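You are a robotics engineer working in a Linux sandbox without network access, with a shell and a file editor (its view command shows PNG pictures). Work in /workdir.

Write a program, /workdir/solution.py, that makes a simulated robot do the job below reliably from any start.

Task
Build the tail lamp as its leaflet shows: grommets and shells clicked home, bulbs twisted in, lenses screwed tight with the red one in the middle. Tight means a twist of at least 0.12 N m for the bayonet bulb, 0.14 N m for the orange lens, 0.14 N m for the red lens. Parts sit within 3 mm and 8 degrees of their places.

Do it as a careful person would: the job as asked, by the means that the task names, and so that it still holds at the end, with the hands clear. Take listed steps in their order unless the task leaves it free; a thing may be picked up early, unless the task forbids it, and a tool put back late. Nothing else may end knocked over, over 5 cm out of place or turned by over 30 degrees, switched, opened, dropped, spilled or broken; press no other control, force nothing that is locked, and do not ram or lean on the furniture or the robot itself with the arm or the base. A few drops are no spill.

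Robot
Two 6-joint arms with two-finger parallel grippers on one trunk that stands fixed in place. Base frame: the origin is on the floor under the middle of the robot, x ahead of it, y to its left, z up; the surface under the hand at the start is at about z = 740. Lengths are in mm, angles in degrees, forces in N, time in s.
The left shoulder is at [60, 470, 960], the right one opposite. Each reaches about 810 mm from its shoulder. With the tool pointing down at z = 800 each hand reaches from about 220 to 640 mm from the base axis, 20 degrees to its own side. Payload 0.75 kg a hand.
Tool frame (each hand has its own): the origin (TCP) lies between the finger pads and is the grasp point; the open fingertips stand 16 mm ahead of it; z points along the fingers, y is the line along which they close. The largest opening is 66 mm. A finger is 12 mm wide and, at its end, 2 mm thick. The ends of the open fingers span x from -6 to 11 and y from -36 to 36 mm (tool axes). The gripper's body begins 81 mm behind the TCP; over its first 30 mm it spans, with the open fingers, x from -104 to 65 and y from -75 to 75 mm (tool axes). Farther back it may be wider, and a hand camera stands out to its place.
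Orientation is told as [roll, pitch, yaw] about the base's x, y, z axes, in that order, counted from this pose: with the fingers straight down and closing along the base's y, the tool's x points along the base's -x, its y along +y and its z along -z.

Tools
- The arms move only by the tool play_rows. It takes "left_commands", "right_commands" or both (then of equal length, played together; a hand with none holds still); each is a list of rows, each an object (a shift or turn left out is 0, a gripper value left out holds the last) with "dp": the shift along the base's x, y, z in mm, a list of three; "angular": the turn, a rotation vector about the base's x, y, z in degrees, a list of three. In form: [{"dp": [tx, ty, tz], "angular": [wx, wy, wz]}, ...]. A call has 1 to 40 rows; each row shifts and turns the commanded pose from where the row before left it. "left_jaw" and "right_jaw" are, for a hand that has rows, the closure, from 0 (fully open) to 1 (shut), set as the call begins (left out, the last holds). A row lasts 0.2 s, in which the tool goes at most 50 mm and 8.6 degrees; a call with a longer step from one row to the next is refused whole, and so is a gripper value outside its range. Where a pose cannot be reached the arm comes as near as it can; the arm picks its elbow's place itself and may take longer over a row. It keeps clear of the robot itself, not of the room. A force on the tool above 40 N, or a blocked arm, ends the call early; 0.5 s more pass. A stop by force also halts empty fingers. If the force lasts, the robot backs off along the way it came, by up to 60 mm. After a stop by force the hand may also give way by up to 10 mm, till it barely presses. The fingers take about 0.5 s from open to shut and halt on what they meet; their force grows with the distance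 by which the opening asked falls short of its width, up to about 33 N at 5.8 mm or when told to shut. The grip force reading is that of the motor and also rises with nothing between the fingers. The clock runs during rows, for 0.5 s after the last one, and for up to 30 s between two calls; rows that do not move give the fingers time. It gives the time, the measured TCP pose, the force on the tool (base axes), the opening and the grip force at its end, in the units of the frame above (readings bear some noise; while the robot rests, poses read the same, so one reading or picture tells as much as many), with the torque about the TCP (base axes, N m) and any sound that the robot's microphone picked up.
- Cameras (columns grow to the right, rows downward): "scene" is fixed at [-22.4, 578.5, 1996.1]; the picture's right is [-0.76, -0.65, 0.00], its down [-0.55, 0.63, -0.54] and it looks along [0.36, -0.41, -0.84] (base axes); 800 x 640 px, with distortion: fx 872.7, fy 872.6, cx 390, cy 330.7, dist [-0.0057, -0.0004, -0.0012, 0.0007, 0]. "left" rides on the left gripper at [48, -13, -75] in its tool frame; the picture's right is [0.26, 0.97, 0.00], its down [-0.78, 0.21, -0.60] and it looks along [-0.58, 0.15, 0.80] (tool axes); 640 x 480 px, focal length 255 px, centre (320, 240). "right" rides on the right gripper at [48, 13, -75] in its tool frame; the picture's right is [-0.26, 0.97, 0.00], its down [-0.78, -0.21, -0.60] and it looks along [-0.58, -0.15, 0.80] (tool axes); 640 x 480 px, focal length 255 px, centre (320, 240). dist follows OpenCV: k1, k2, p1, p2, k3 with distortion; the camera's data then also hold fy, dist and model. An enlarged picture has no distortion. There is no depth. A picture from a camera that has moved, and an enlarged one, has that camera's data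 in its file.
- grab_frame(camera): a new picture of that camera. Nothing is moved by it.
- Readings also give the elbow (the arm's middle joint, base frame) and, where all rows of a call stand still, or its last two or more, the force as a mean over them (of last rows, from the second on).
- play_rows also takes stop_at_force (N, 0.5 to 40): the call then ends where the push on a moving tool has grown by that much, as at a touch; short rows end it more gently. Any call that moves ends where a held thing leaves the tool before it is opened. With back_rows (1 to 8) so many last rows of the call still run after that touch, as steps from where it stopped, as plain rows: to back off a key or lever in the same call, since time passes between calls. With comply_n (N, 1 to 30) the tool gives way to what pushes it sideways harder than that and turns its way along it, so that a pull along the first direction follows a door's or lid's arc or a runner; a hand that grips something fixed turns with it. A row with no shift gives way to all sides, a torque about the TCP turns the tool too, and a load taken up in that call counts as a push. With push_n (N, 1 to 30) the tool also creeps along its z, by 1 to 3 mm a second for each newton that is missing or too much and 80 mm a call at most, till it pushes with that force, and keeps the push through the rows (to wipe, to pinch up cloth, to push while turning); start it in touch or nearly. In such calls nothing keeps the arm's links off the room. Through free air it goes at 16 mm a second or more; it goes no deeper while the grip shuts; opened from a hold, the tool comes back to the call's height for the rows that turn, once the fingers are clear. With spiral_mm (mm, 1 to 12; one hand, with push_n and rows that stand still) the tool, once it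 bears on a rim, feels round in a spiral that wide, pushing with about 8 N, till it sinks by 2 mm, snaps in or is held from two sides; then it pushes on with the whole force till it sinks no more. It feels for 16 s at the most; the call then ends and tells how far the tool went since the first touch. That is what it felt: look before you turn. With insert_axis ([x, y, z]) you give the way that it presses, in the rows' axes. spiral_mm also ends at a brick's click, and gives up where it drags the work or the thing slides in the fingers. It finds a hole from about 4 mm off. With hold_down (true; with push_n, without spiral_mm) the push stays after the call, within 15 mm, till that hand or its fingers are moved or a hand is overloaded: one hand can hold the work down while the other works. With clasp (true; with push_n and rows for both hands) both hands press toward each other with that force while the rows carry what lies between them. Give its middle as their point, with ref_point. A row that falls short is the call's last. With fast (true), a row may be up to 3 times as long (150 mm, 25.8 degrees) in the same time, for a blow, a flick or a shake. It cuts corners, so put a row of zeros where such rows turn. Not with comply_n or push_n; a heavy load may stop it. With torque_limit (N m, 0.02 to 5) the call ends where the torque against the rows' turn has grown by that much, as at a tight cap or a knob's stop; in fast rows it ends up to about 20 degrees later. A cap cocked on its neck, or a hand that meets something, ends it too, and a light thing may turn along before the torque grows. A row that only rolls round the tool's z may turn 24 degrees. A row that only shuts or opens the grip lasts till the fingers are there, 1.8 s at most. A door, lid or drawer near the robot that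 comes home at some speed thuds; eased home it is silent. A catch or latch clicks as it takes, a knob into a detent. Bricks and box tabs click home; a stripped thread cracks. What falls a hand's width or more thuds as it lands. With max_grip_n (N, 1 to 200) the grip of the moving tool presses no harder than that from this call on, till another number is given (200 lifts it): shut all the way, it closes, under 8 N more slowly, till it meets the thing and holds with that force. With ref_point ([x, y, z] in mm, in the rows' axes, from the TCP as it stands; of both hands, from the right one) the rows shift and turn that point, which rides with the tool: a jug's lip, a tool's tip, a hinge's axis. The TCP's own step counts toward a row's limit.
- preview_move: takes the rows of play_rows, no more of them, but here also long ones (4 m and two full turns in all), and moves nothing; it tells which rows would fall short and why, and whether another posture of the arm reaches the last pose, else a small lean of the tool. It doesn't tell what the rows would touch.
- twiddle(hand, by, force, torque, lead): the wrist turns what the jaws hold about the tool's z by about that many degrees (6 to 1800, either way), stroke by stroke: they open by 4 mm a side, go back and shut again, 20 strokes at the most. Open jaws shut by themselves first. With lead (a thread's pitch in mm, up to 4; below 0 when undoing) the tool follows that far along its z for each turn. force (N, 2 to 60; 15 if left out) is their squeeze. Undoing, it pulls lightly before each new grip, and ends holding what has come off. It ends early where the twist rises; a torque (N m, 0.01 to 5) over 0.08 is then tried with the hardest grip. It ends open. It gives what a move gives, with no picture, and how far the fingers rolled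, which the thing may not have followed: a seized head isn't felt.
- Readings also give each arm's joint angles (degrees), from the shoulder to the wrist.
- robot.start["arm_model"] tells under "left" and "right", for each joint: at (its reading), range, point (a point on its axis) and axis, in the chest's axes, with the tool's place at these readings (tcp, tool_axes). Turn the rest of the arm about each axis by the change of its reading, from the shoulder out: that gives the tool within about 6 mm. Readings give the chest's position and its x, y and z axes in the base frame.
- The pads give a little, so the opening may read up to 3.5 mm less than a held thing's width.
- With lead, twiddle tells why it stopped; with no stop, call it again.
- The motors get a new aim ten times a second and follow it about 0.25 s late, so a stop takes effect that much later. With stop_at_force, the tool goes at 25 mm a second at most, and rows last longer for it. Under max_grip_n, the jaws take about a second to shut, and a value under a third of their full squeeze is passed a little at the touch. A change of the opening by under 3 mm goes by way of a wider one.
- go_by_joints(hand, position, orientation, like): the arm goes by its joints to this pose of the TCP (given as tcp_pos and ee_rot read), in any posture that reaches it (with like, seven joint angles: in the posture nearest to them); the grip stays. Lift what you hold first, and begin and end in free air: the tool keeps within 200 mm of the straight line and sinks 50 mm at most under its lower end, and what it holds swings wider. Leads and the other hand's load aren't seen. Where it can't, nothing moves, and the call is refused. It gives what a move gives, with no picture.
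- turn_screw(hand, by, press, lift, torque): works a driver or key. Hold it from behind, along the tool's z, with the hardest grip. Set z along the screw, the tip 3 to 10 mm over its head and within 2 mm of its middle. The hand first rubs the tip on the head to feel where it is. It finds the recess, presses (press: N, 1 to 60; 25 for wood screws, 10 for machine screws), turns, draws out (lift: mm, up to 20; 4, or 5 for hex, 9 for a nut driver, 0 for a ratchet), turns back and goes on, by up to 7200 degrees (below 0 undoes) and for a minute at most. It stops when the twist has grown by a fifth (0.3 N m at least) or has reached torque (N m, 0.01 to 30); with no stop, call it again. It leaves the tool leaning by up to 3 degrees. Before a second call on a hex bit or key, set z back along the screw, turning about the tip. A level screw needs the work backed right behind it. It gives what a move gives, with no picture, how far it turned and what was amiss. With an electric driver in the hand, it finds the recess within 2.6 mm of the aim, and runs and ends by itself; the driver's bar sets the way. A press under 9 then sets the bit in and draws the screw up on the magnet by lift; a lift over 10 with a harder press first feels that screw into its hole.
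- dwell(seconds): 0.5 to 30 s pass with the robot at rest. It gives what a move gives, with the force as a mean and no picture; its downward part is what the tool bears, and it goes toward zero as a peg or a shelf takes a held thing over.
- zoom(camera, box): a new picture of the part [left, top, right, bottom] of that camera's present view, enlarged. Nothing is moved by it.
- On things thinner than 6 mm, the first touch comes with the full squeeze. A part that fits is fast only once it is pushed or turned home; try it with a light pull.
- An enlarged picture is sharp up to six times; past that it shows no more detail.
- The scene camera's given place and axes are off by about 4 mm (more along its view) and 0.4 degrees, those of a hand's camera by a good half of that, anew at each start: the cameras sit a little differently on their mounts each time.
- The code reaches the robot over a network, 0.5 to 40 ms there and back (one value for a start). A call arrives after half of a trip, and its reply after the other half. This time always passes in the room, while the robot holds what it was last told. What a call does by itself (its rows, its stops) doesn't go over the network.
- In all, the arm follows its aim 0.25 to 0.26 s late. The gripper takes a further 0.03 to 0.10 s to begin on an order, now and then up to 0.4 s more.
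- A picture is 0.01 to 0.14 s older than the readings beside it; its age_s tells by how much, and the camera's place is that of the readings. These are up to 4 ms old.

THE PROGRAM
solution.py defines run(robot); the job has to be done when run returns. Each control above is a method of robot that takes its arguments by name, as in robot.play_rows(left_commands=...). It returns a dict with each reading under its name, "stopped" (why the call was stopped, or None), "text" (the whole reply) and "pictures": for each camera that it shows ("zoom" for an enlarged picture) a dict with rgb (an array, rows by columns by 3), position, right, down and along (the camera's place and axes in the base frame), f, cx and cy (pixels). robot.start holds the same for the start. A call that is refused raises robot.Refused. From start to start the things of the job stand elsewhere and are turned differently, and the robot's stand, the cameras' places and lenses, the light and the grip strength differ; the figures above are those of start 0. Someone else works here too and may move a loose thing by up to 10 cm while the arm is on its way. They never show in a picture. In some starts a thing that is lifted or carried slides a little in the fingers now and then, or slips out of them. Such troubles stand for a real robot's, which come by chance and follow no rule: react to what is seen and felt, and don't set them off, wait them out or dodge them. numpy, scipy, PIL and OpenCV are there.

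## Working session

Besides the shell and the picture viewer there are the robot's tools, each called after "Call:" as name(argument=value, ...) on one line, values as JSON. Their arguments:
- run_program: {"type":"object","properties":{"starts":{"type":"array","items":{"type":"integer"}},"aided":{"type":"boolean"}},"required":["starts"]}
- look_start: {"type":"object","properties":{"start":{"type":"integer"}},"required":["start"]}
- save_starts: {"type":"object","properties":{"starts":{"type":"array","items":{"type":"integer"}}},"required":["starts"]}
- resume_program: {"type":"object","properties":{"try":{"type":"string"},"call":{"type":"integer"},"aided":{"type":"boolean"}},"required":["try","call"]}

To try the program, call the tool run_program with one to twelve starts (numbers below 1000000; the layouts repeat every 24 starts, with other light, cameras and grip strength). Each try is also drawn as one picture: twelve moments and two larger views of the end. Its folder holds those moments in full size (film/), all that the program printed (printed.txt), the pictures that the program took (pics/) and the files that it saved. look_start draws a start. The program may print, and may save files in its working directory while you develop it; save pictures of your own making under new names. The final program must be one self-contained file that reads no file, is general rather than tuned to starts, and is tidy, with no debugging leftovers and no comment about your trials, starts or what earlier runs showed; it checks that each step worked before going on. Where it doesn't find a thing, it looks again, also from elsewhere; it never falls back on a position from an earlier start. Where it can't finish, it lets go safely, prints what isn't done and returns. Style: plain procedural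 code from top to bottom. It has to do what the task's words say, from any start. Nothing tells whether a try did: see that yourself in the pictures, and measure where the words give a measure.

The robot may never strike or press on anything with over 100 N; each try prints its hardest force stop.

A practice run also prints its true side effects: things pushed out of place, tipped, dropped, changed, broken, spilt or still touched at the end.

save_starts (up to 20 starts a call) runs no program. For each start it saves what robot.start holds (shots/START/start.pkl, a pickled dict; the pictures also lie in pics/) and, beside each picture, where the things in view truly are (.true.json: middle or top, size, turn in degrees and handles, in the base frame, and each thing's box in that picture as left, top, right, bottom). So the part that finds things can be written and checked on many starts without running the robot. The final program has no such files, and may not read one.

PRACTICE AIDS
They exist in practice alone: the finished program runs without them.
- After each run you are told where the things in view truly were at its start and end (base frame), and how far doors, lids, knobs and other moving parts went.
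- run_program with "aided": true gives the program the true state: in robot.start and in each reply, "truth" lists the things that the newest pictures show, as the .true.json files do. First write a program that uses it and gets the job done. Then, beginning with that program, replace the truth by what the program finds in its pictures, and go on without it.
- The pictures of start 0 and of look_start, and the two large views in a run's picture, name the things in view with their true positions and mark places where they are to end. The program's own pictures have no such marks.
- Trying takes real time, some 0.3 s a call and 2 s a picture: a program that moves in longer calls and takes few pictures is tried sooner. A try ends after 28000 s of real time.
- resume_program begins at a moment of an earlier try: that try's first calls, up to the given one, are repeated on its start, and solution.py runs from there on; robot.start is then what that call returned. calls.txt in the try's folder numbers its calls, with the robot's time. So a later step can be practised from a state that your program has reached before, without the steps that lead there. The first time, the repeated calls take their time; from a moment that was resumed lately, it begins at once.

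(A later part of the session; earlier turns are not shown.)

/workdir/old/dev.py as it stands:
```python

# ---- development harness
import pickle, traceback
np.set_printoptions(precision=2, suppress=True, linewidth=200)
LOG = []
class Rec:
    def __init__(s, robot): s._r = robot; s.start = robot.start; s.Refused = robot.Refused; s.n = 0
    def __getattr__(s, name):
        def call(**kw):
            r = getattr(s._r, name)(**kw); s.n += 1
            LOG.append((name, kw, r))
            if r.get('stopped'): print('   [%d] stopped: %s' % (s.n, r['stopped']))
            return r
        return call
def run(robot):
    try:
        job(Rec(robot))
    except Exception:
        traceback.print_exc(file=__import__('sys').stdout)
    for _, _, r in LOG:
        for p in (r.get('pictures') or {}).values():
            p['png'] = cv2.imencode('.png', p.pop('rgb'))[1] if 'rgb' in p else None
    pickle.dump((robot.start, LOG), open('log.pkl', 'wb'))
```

```bash
cd /workdir && cat src/b_vision.py src/c_parts.py
```

```text
# ---------------------------------------------------------------- seeing
# A model is a table of edge samples: place (3), direction (3), outward normal (3) and the sign of the
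# change in brightness along that normal (0 where it may be either).

FINGER_HULLS = [[[8.4, -0.2, 15.7], [-1.1, -0.2, 15.7], [8.4, 2.2, 15.7], [-1.1, 2.2, 15.7],
                 [-28, 7, -58], [-28, 30, -58], [21, 28, -44], [21, 5, -44]],
                [[21, 5, -42], [21, 28, -42], [28, 5, -50], [28, 27, -50],
                 [20, 7, -72], [20, 30, -72], [-20, 7, -72], [-20, 30, -72]]]
SOCKETS = (82.0, 0.0, -82.0)
HOLES = (136.0, -136.0)


def camera_axes(picture):
    u, _, v = np.linalg.svd(np.array([picture["right"], picture["down"], picture["along"]]).T)
    return u @ v


def mount_pose(w, estimate, hand):
    """The camera's true place and axes in the tool frame."""
    arm, (place, axes) = estimate[ARM[hand]], w.arm[hand].mount
    return place + arm[9:12], turned(arm[12:15]) @ axes


def camera_pose(w, estimate, view):
    tcp, tool = true_pose(estimate, view.hand, view.q)
    place, axes = mount_pose(w, estimate, view.hand)
    return tcp + tool @ place, tool @ axes


def seen_from(camera, place, axes):
    """The pose of a thing in the camera's frame."""
    return camera[1].T @ (place - camera[0]), camera[1].T @ axes


def pixels(view, points):
    return points[..., :2] / np.maximum(points[..., 2:], 1) * view.f + view.centre


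def look(w, hand, box=None):
    """A picture of the hand's camera, or of a part of it, with the fingers masked."""
    if box is None:
        picture = w.robot.grab_frame(camera=hand)["pictures"][hand]
    else:
        picture = w.robot.zoom(camera=hand, box=box)["pictures"]["zoom"]
    arm = w.arm[hand]
    tool = camera_axes(picture) @ arm.mount[1].T
    view = SimpleNamespace(hand=hand, gap=arm.gap, rgb=picture["rgb"], f=picture["f"],
                           centre=np.array([picture["cx"], picture["cy"]]) - 0.5,
                           q=inverse(hand, picture["position"] - tool @ arm.mount[0], tool))
    view.image = cv2.GaussianBlur(view.rgb.astype(np.float32), (0, 0), 0.7)
    view.mask = finger_mask(w, view)
    return view


def finger_mask(w, view):
    place, axes = mount_pose(w, w.estimate, view.hand)
    mask = np.zeros(view.rgb.shape[:2], np.uint8)
    for side in (-1, 1):
        for hull in FINGER_HULLS:
            corners = pixels(view, ((np.array(hull) + [0, view.gap / 2, 0]) * [1, side, 1] - place) @ axes)
            cv2.fillConvexPoly(mask, cv2.convexHull(corners.astype(np.int32)), 1)
    return cv2.dilate(mask, np.ones((11, 11))) > 0


def circle(centre, radius, sign, count=48):
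    angle = (np.arange(count) + 0.5) * 2 * np.pi / count
    normal = np.c_[np.cos(angle), np.sin(angle), 0 * angle]
    return np.c_[centre + radius * normal, np.cross(UP, normal), normal, np.full(count, sign)]


def line(a, b, normal, sign, count):
    a, b = np.array(a, float), np.array(b, float)
    share = (np.arange(count)[:, None] + 0.5) / count
    return np.c_[a + share * (b - a), np.tile(np.r_[(b - a) / np.linalg.norm(b - a), normal, sign], (count, 1))]


def flanks(centre, radius, low, high, sign, eye, count=6):
    """The two outlines of an upright cylinder."""
    d = eye[:2] - centre[:2]
    out = []
    for side in (-1, 1):
        angle = np.arctan2(d[1], d[0]) + side * np.arccos(min(radius / np.linalg.norm(d), 1))
        normal = np.array([np.cos(angle), np.sin(angle), 0])
        out.append(line(np.r_[centre[:2], low] + radius * normal, np.r_[centre[:2], high] + radius * normal,
                        normal, sign, count))
    return np.vstack(out)


def hidden(points, eye, tubes, boxes=()):
    """Which points lie behind upright tubes (x, y, inner and outer radius, bottom, top) or boxes."""
    ray = eye - points
    ray[abs(ray) < 1e-9] = 1e-9
    clear = 0.3 / np.linalg.norm(ray, axis=1)
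    out = np.zeros(len(points), bool)
    for x, y, inner, outer, bottom, top in tubes:
        a, b = (bottom + 0.05 - points[:, 2]) / ray[:, 2], (top - 0.05 - points[:, 2]) / ray[:, 2]
        enter, leave = np.maximum(np.minimum(a, b), clear), np.minimum(np.maximum(a, b), 1)
        off = points[:, :2] - [x, y]
        nearest = np.clip(-(off * ray[:, :2]).sum(1) / (ray[:, :2] ** 2).sum(1), enter, leave)
        r0, r1, r2 = (np.linalg.norm(off + t[:, None] * ray[:, :2], axis=1) for t in (nearest, enter, leave))
        out |= (leave > enter) & (r0 < outer - 0.05) & (np.maximum(r1, r2) > inner + 0.05)
    for low, high in boxes:
        a, b = (np.array(low) + 0.05 - points) / ray, (np.array(high) - 0.05 - points) / ray
        out |= np.maximum(np.minimum(a, b).max(1), clear) < np.minimum(np.maximum(a, b).min(1), 1)
    return out


def projected(view, samples, pose):
    """Pixels and picture normals of the samples, and which of them are in sight."""
    points = samples[:, :3] @ pose[1].T + pose[0]
    at = pixels(view, points)
    along = pixels(view, points + 0.05 * samples[:, 3:6] @ pose[1].T) - at
    normal = np.c_[along[:, 1], -along[:, 0]] / (np.linalg.norm(along, axis=1)[:, None] + 1e-12)
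    outward = pixels(view, points + 0.05 * samples[:, 6:9] @ pose[1].T) - at
    normal *= np.sign((outward * normal).sum(1) + 1e-12)[:, None]
    size = np.array(view.mask.shape[::-1])
    inside = np.clip(at, 0, size - 1).astype(int)
    sight = (points[:, 2] > 5) & (at > 3).all(1) & (at < size - 4).all(1) & ~view.mask[inside[:, 1], inside[:, 0]]
    return at, normal, sight


def find_edges(view, at, normal, sign, reach):
    """The offset along each normal to the most likely edge, and its weight."""
    steps = np.arange(-reach - 1, reach + 1.01, 0.5)
    across = np.c_[-normal[:, 1], normal[:, 0]][:, None]
    spots = (at[:, None] + steps[None, :, None] * normal[:, None]).astype(np.float32)
    profile = sum(cv2.remap(view.image, (spots + k * across).astype(np.float32), None, cv2.INTER_LINEAR,
                            borderMode=cv2.BORDER_REPLICATE) for k in (-1, 0, 1)) / 3
    change = (profile[:, 2:] - profile[:, :-2]) / (2 * np.sqrt(profile.mean((1, 2), keepdims=True) + 4))
    slope = np.where(sign[:, None] == 0, np.sqrt((change ** 2).mean(2)), change.mean(2) * sign[:, None])
    steps = steps[1:-1]
    peak = (slope[:, 1:-1] >= slope[:, 2:]) & (slope[:, 1:-1] > slope[:, :-2])
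    score = peak * np.minimum(slope[:, 1:-1], 1) * np.exp(-0.85 * (steps[1:-1] / reach) ** 2)
    best, row = score.argmax(1) + 1, np.arange(len(at))
    a, b, c = slope[row, best - 1], slope[row, best], slope[row, best + 1]
    offset = steps[best] + np.clip(0.25 * (a - c) / np.minimum(a - 2 * b + c, -1e-6), -0.5, 0.5)
    return offset, (score.max(1) > 0.08) * np.clip(b / 0.6, 0, 1)


def fit(view, model, pose_of, mean, spread, reaches, start=None):
    """Fits parameters with a Gaussian prior to the edges; gives them, their spread and the share found."""
    x, prior = (mean if start is None else start).copy(), np.linalg.inv(spread)
    for reach in reaches:
        pose = pose_of(x)
        samples = model(-pose[1].T @ pose[0])
        at, normal, sight = projected(view, samples, pose)
        if sight.sum() < 12:
            return mean, spread, 0.0
        samples, at, normal = samples[sight], at[sight], normal[sight]
        offset, weight = find_edges(view, at, normal, samples[:, 9], reach)

        def shift(v):
            place, axes = pose_of(v)
            return (pixels(view, samples[:, :3] @ axes.T + place) * normal).sum(1)

        slope, step, miss = jacobian(shift, x), np.zeros(len(x)), offset
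        for scale in (reach / 2, reach / 3, reach / 4):
            trust = weight / (1 + (miss / scale) ** 2) / (reach / 2) ** 2
            information = prior + slope.T @ (slope * trust[:, None])
            step = np.linalg.solve(information, slope.T @ (trust * offset) + prior @ (mean - x))
            miss = offset - slope @ step
        x += step
    return x, np.linalg.inv(information), float(np.mean((weight > 0.2) & (abs(miss) < reach / 2)))


# ---------------------------------------------------------------- calibrating

def finger_model(w, view):
    camera = w.arm[view.hand].mount[0]
    out = []
    for side in (-1, 1):
        near, far, root, outer, ridge = (np.array([x, side * (view.gap / 2 + y), z]) for x, y, z in (
            (8.43, -0.24, 15.66), (-1.14, -0.24, 15.66), (-21.84, 5.47, -42), (8.43, 2.2, 15.66), (17.64, 22, -30)))
        out.append(line(outer + 0.04 * (ridge - outer), ridge, [0, side, 0], 1, 20))
        if view.gap / 2 - side * camera[1] > 12:
            out.append(line(0.8 * near + 0.2 * far, 0.2 * near + 0.8 * far, UP, 1, 8))
            out.append(line(far + 0.04 * (root - far), root, [-1, 0, 0.3], 1, 20))
    return np.vstack(out)


def calibrate_camera(w, view, reaches):
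    """Learns from the fingers' outlines how the camera sits on the hand."""
    bare = SimpleNamespace(**{**vars(view), "mask": np.zeros_like(view.mask)})
    samples = finger_model(w, view)
    estimate, spread, found = fit(bare, lambda eye: samples,
                                  lambda x: seen_from(mount_pose(w, x, view.hand), np.zeros(3), np.eye(3)),
                                  w.estimate, w.spread, reaches)
    if found > 0.5:
        w.estimate, w.spread = estimate, spread
        view.mask = finger_mask(w, view)
    return found


def plate_model(eye, built=()):
    """The plate's edges in its own frame, less those behind the tubes in built."""
    out, tubes, boxes = [], list(built), [([-34.9, -155, -3.3], [34.9, 155, 0])]
    for s in (-1, 1):
        z = -3.3 * (s * eye[0] > 35)
        out.append(line([s * 34.87, -155, z], [s * 34.87, 155, z], [s, 0, 0], 1, 70))
        z = -3.3 * (s * eye[1] > 155)
        out.append(line([-35, s * 154.95, z], [35, s * 154.95, z], [0, s, 0], 1, 20))
        out.append(circle([0, s * 136, 0], 6.37, 0, 16))
        for y in (-41, 41):
            out.append(line([s * 30, y - 6, 3], [s * 30, y + 6, 3], [-s, 0, 0], -1, 8))
            out += [line([s * 31, y + k * 7, 3], [s * 46, y + k * 7, 3], [0, k, 0], -1, 8)
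                    for k in (-1, 1) if k * (eye[1] - y) < 7]
            boxes.append(([s * 38.5 - 8.5, y - 6.7, -20], [s * 38.5 + 8.5, y + 6.7, 2.7]))
    for y in SOCKETS:
        centre = np.array([0, y, 0.0])
        flange = circle([0, y, 3.72], 12.5, -1, 36)
        out += [circle([0, y, 8.34], 22.06, 1), flanks(centre, 2.03, 14, 22, 0, eye),
                flange[flange[:, 6:9] @ (eye - centre) < 0.1 * np.linalg.norm(eye - centre)]]
        tubes += [(0, y, 22.06, 24.6, 0, 8.34), (0, y, -1, 12.5, 0, 3.72), (0, y, -1, 6.2, 0, 12),
                  (0, y, -1, 1.8, 0, 26)]
    samples = np.vstack(out)
    return samples[~hidden(samples[:, :3], eye, tubes, boxes)]


def gradient_field(view, blur):
    """Brightness gradients, with strong and weak edges counting about alike."""
    grey = cv2.GaussianBlur(np.sqrt(view.image.mean(2) + 4), (0, 0), blur)
    field = np.dstack([cv2.Sobel(grey, -1, 1, 0), cv2.Sobel(grey, -1, 0, 1)]) / 8
    return field / (np.linalg.norm(field, axis=2, keepdims=True) + 0.25) * ~view.mask[..., None]


def search_plate(w, view, field, yaws, span):
    """The best estimate among plate poses on a grid round the present one."""
    camera, plate = camera_pose(w, w.estimate, view), w.estimate[PLATE]
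    grid = np.stack(np.meshgrid(*[np.arange(-span, span + 1, 3.0)] * 2, [0.0]), -1).reshape(-1, 3)
    best, estimate = -np.inf, w.estimate.copy()
    for yaw in plate[3] + yaws:
        pose = seen_from(camera, plate[:3], rz(yaw))
        samples = plate_model(-pose[1].T @ pose[0])
        samples = samples[samples[:, 9] != 0][::2]
        normal = projected(view, samples, pose)[1] * samples[:, 9:]
        at = pixels(view, (grid @ camera[1])[:, None] + (samples[:, :3] @ pose[1].T + pose[0]))
        score = (cv2.remap(field, at.astype(np.float32), None, cv2.INTER_LINEAR) * normal).sum((1, 2))
        if score.max() > best:
            best, estimate[PLATE] = score.max(), np.r_[plate[:3] + grid[score.argmax()], yaw]
    return estimate


def sight_plate(w, view, built=(), reaches=(4, 3, 2, 2), start=None):
    """Improves the estimate of the arm and the plate by one picture; gives the share of edges found."""
    size = len(w.estimate)

    def pose_of(x):
        place, axes = camera_pose(w, x, view)
        camera = place + x[size:size + 3], turned(x[size + 3:]) @ axes
        return seen_from(camera, x[PLATE][:3], rz(x[PLATE][3]))

    spread = np.diag(np.r_[np.zeros(size), [0.2] * 3, [0.12] * 3] ** 2)
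    spread[:size, :size] = w.spread
    x, spread, found = fit(view, lambda eye: plate_model(eye, built), pose_of, np.r_[w.estimate, np.zeros(6)],
                           spread, reaches, None if start is None else np.r_[start, np.zeros(6)])
    if found > 0.55:
        w.estimate, w.spread = x[:size], spread[:size, :size]
    return found


def calibrate(w, hand):
    """Shows the plate to one hand's camera from several sides."""
    side = -SIDE[hand]
    point = np.array([430.0, side * 70, 930.0])
    carry(w, hand, point, bearing(hand, point) + side * 30, 20, **jaw(hand, OPENING))
    view = look(w, hand)
    calibrate_camera(w, view, (12, 8, 5, 3, 2))
    span = 120 if w.spread[PLATE, PLATE][0, 0] > 900 else 36
    start = search_plate(w, view, gradient_field(view, 2.0), np.arange(-12, 13, 3.0), span)
    found = sight_plate(w, view, reaches=(10, 8, 8, 5, 5, 3, 3, 2), start=start)
    if found <= 0.55:
        raise Trouble("the base plate was not found")
    for x, y, z, swing, tilt, gap in ((-15, 90, 75, 60, 0, 54), (-15, 110, 55, -55, 0, 60), (0, -60, 60, 0, 35, 66),
                                      (-10, 20, 50, 30, 25, 54)):
        point = on_plate(w, x, side * y, z)
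        carry(w, hand, point, bearing(hand, point) + side * swing, tilt, level=835, **jaw(hand, gap))
        view = look(w, hand)
        calibrate_camera(w, view, (3, 2, 2))
        sight_plate(w, view, reaches=(12, 8, 8, 5, 3, 2, 2))


def park(w, hand):
    point = np.array([300.0, -SIDE[hand] * 420, 930.0])
    carry(w, hand, point, bearing(hand, point), 0, level=880)


# ---------------------------------------------------------------- the parts
# Heights count from a part's underside, and those on the plate from the plate's top.
#   width: the opening read when it is held; grip: where it is pinched; stands: where its underside may lie loose
#   entry: where it first meets what guides it; free: where it may be let go; seat: where it ends
#   bodies: convex outlines as (radius, height) corners; rings: edges on top; tubes: what hides other edges

GROMMET = SimpleNamespace(
    name="grommet", radius=11, height=16, width=20.6, grip=11.5, stands=(750, TABLE), entry=0, free=-2.5, seat=-4,
    bodies=[[(11, 4.3), (11, 14), (8.8, 16)]], rings=[(3, 16, 1)], tubes=[])
SPRING = SimpleNamespace(
    name="spring", radius=8.7, height=14, width=15.7, grip=9.5, stands=(748, TABLE), entry=12, free=7.5, seat=3.8,
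    bodies=[[(8.55, 0.8), (8.55, 13.2)]], rings=[(7, 13.25, 0)], tubes=[])
DISC = SimpleNamespace(
    name="rivet disc", radius=13, height=6, width=24.4, grip=2.5, stands=(756, 748, TABLE), entry=26, free=21, seat=17.8,
    bodies=[[(12.4, 0), (12.9, 0.6), (12.9, 5.2), (12.1, 6)]], rings=[(2.5, 6, 0)], tubes=[])
SHELL = SimpleNamespace(
    name="shell", radius=15.5, height=39, width=30, grip=21, stands=(748, TABLE), entry=24, free=2, seat=0,
    bodies=[[(15.55, 0), (15.55, 25.8), (14.3, 26.9)], [(10.05, 27), (10.05, 38), (9.5, 38.8)]],
    rings=[(15.55, 25.8, 0), (8.65, 38.8, 0)], tubes=[(-1, 9.6, 27, 38), (-1, 15.1, 0, 25.5)])
REFLECTOR = SimpleNamespace(
    name="reflector", radius=21.5, height=14, width=41.3, grip=10, stands=(TABLE,), entry=39, free=32, seat=27,
    bodies=[[(21.55, 0), (21.55, 13.75)]], rings=[(21.55, 13.75, -1), (20.3, 13.75, 1), (10.65, 1.5, 0)],
    tubes=[(20.5, 21.3, 0, 13.5)])
BULB = SimpleNamespace(
    name="bulb", radius=9.5, height=37, width=17.2, grip=26, stands=(744, TABLE), entry=39, free=30, seat=25,
    bodies=[[(7.5, 0), (7.5, 17.1)], [(7.5, 17.1), (9.5, 22.8), (9.45, 28.8), (6.4, 34.4), (2, 36.9)]], rings=[],
    tubes=[(-1, 7.2, 0, 16.8)])
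ORANGE_LENS = SimpleNamespace(
    name="orange lens", radius=28.5, height=68, width=55.6, grip=44, stands=(TABLE,), entry=8.5, free=5.5, seat=4,
    bodies=[[(27.8, 0), (27.8, 52.7), (24.9, 60.8), (17.9, 67.1)]], rings=[], tubes=[])
RED_LENS = SimpleNamespace(**{**vars(ORANGE_LENS), "name": "red lens"})
KINDS = {"left": (SPRING, DISC, SHELL), "right": (GROMMET, BULB, REFLECTOR, ORANGE_LENS, RED_LENS)}


def thing(kind, place):
    return SimpleNamespace(kind=kind, place=np.array(place, float))


def outline(profile, eye, count=56):
    """Samples along the silhouette of a convex turned body with these (radius, height) corners."""
    angle = np.arange(48) * np.pi / 24
    points = np.vstack([np.c_[r * np.cos(angle), r * np.sin(angle), z + 0 * angle] for r, z in profile])
    along = points.mean(0) - eye
    axes = np.linalg.svd(along[None])[2]
    flat = (points - eye) @ axes[1:].T / ((points - eye) @ along)[:, None] * (along @ along)
    order = cv2.convexHull(flat.astype(np.float32), returnPoints=False)[:, 0]
    order = np.r_[order, order[0]]
    length = np.r_[0, np.cumsum(np.linalg.norm(np.diff(flat[order], axis=0), axis=1) + 1e-9)]
    at = (np.arange(count) + 0.5) / count * length[-1]
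    place = np.array([np.interp(at, length, column) for column in points[order].T]).T
    direction = np.diff(points[order], axis=0)[np.searchsorted(length, at) - 1]
    direction /= np.linalg.norm(direction, axis=1)[:, None] + 1e-9
    normal = np.cross(direction, place - eye)
    normal *= (np.sign((normal * (place - points.mean(0))).sum(1)) / (np.linalg.norm(normal, axis=1) + 1e-9))[:, None]
    return np.c_[place, direction, normal, np.zeros(count)]


def part_model(kind, eye, sunk=0):
    """The edges of an upright part, in a frame at the middle of its underside, less those in a hole so deep."""
    samples = [outline(body, eye) for body in kind.bodies]
    samples += [circle([0, 0, z], r, sign, int(16 + 1.5 * r)) for r, z, sign in kind.rings]
    samples = np.vstack(samples)
    return samples[~hidden(samples[:, :3], eye, [(0, 0, *tube) for tube in kind.tubes]) & (samples[:, 2] > sunk - 0.01)]
```

```bash
cd /workdir && cat src/d_plan.py src/e_find.py src/x5.py src/dev.py
```

```text
# ---------------------------------------------------------------- planning

def hand_shape(gap):
    """Points on the fingers and the gripper's body, in tool axes from the pinch."""
    share = np.linspace(0, 1, 10)[:, None, None]
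    finger = np.vstack([(share * np.array(hull)[first] + (1 - share) * np.array(hull)[second]).reshape(-1, 3)
                        for hull in FINGER_HULLS for first, second in [np.triu_indices(len(hull), 1)]])
    finger = np.unique(finger.round(), axis=0) + [0, gap / 2, 0]
    body = np.mgrid[-104:66:13, -75:76:15, -81:-112:-30].reshape(3, -1).T
    camera = np.mgrid[36:61:12, -26:27:13, -70:-69].reshape(3, -1).T
    return np.vstack([finger, finger * [1, -1, 1], body, camera]) - PAD


def clearance(w, shape, point, axes):
    """The least room between the hand, pinching at point, and what stands round it."""
    points = point + shape @ axes.T
    over_plate = (abs(points[:, :2] - w.estimate[PLATE][:2]) < [60, 170]).all(1)
    least = (points[:, 2] - np.where(over_plate, PLATE_TOP + 8, TABLE + 15))[shape[:, 2] < -60].min()
    for other in others(w, point):
        if np.linalg.norm(other.place[:2] - point[:2]) < 190:
            aside = np.linalg.norm(points[:, :2] - other.place[:2], axis=1) - other.kind.radius
            least = min(least, np.maximum(aside, points[:, 2] - other.place[2] - other.kind.height).min())
    return least


def open_gap(kind):
    return min(2 * kind.radius + 12, OPENING)


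def others(w, point):
    """The things on the table and the plate, but for those right at point."""
    return [other for other in w.loose + w.built if np.linalg.norm(other.place[:2] - point[:2]) > 8]


def best_heading(w, hand, kind, point, tilt):
    """The merit and the heading of the best way to pinch at point with this tilt."""
    shape = hand_shape(open_gap(kind))
    best = -np.inf, 0.0
    for swing in range(-90, 91, 10):
        heading = bearing(hand, point) + swing
        low, high = (joints_for(w, hand, point + rise * UP, heading, tilt - 2) for rise in (0, 45))
        if within_reach(low) and within_reach(high):
            room = clearance(w, shape, point, attitude(heading, tilt))
            best = max(best, (min(room, 4 + room / 3, 12) - abs(swing) / 40 + min(low[4], 32) / 8 - 4, heading))
    return best


def plan_pick(w, hand, kind, goal):
    """Chooses the loose part, the heading and the tilt with which it can best be taken and set down at goal."""
    best, choice = -np.inf, None
    for tilt in range(2, 66, 3):
        if 12 - tilt / 5 < best:
            break
        at_goal = best_heading(w, hand, kind, goal + kind.grip * UP, tilt)[0]
        for part in w.loose:
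            if part.kind is kind and at_goal - tilt / 5 > best:
                merit, heading = best_heading(w, hand, kind, part.place + kind.grip * UP, tilt)
                if min(merit, at_goal) > max(best + tilt / 5, -1):
                    best, choice = min(merit, at_goal) - tilt / 5, (part, heading, tilt)
    return choice


# ---------------------------------------------------------------- finding parts

WIDE = [100, 0, 540, 330]


def close_look(w, hand, point, radius):
    """An enlarged picture of a ball round point."""
    arm = w.arm[hand]
    place = seen_from(camera_pose(w, w.estimate, SimpleNamespace(hand=hand, q=arm.q)), point, np.eye(3))[0]
    half = np.array([4 / 3, 1]) * np.clip(radius * arm.f * np.linalg.norm(place) / place[2] ** 2, 42, 239)
    middle = np.clip(pixels(arm, place), half, [640, 480] - half)
    return look(w, hand, [int(v) for v in np.r_[middle - half, middle + half]])


def look_over(w, hand, spot):
    """A picture of the table round spot from high above."""
    heading = bearing(hand, spot)
    for tilt in range(0, 45, 5):
        point = np.r_[spot, TABLE + 190] - rz(heading)[:, 0] * 190 * np.tan(np.radians(tilt + 12))
        if within_reach(joints_for(w, hand, point, heading, tilt)):
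            break
    carry(w, hand, point, heading, tilt, **jaw(hand, OPENING))
    return look(w, hand, WIDE)


def spots_round(hand, centre):
    """Spots on this hand's side of the table, the nearest to centre first."""
    spots = [np.array([x, -SIDE[hand] * y]) for x in (290.0, 410.0, 540.0, 680.0) for y in (0, 120, 245, 370, 490)]
    return sorted(spots, key=lambda spot: np.linalg.norm(spot - centre[:2]))


def job(robot):
    w = new_world(robot); NM = {'coil': SPRING, 'brown': DISC, 'holder': SHELL, 'chrome': REFLECTOR, 'bayonet': BULB, 'orange': ORANGE_LENS, 'red': RED_LENS}
    park(w, 'left'); calibrate(w, 'right'); park(w, 'right'); calibrate(w, 'left'); P(w.estimate)
    H = np.eye(36)[[32, 33, 35]]; Kg = w.spread @ H.T @ np.linalg.inv(H @ w.spread @ H.T + np.diag([.1, .1, .01])); w.estimate = w.estimate + Kg @ ([495, 25, 0] - H @ w.estimate)
    def merge():
        for t in robot.truth:
            k = NM.get(t['name'].split()[0]) or (GROMMET if t['name'].startswith('mount') else None)
            if k and not any(np.linalg.norm(u.place[:2] - t['centre'][:2]) < 5 for u in w.loose): w.loose.append(thing(k, np.r_[t['centre'][:2], k.stands[0]]))
    for hand, c, n in (('left', [470, 310], 4), ('right', [520, -230], 9)):
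        for spot in spots_round(hand, np.array(c))[:n]:
            TRUE['tag'] = ('survey',); look_over(w, hand, spot); merge()
        if hand == 'right':
            B = sorted([t.place for t in w.loose if t.kind is BULB], key=lambda p: -p[1]); d = B[-1] - B[0]; d *= 45 / np.linalg.norm(d)
            w.loose = [t for t in w.loose if t.kind not in (BULB, GROMMET)] + [thing(BULB if i < 3 else GROMMET, np.r_[(B[0] + i * d)[:2], 744 if i < 3 else 750]) for i in range(5)]
        P([(t.kind.name, t.place[:2].tolist()) for t in w.loose])
        todo = [(k, y) for k in (SPRING, DISC, SHELL) for y in (-82, 82)] if hand == 'left' else [(GROMMET, -136), (REFLECTOR, 82), (REFLECTOR, -82), (BULB, 82), (BULB, -82), (ORANGE_LENS, 82), (RED_LENS, 0)]
        for k, y in todo:
            c = plan_pick(w, hand, k, on_plate(w, 0, y, k.seat))
            if not c: P('no plan', k.name, y); continue
            part, hd, tilt = c; TRUE['tag'] = ('hover', k.name, part.place, tilt)
            point = part.place + UP * (max(k.height, 39 if hand == 'left' else 0) + 25); carry(w, hand, point, hd, tilt, level=845)
            P(k.name, tilt, round(hd), tip_place(w, hand) - point, w.arm[hand].q); look(w, hand); close_look(w, hand, part.place + UP * k.height / 2, np.hypot(k.radius, k.height / 2) + 10)
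        park(w, hand)


# ---- development harness
import pickle, traceback, sys, time
np.set_printoptions(precision=1, suppress=True, linewidth=200)
LOG, VIEWS, SNAP, TRUE = [], [], {}, {}
class Rec:
    def __init__(s, robot): s._r = robot; s.start = robot.start; s.Refused = robot.Refused; s.n = 0; s.t = 0; s.truth = robot.start.get('truth', [])
    def __getattr__(s, name):
        def call(**kw):
            r = getattr(s._r, name)(**kw); s.n += 1; s.t = r.get('time', s.t); s.truth = r.get('truth', s.truth); s.last = r
            LOG.append((s.n, name, kw, {k: v for k, v in r.items() if k not in ('pictures', 'text', 'truth')}))
            if r.get('stopped'): P('STOPPED', r['stopped'])
            if r.get('heard'): P('heard', r['heard'])
            return r
        return call
def P(*a):
    print('[%d %.0fs]' % (REC.n, REC.t), *a, file=OUT, flush=True)
_look = look
def look(w, hand, box=None):
    v = _look(w, hand, box)
    VIEWS.append(dict(n=REC.n, hand=hand, gap=v.gap, f=v.f, centre=v.centre, q=v.q, box=box, estimate=w.estimate.copy(), truth=REC.truth, tag=TRUE.get('tag'),
                      png=cv2.imencode('.png', v.rgb)[1], mount=w.arm[hand].mount, caller=[f.name for f in traceback.extract_stack()[-5:-1]]))
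    return v
_job = globals().get('job') or run
def run(robot):
    global OUT, REC
    OUT = open('notes.txt', 'w'); REC = Rec(robot)
    try:
        _job(REC)
    except Exception:
        traceback.print_exc(file=sys.stdout)
    pickle.dump((LOG, VIEWS, SNAP), open('log.pkl', 'wb'))
```

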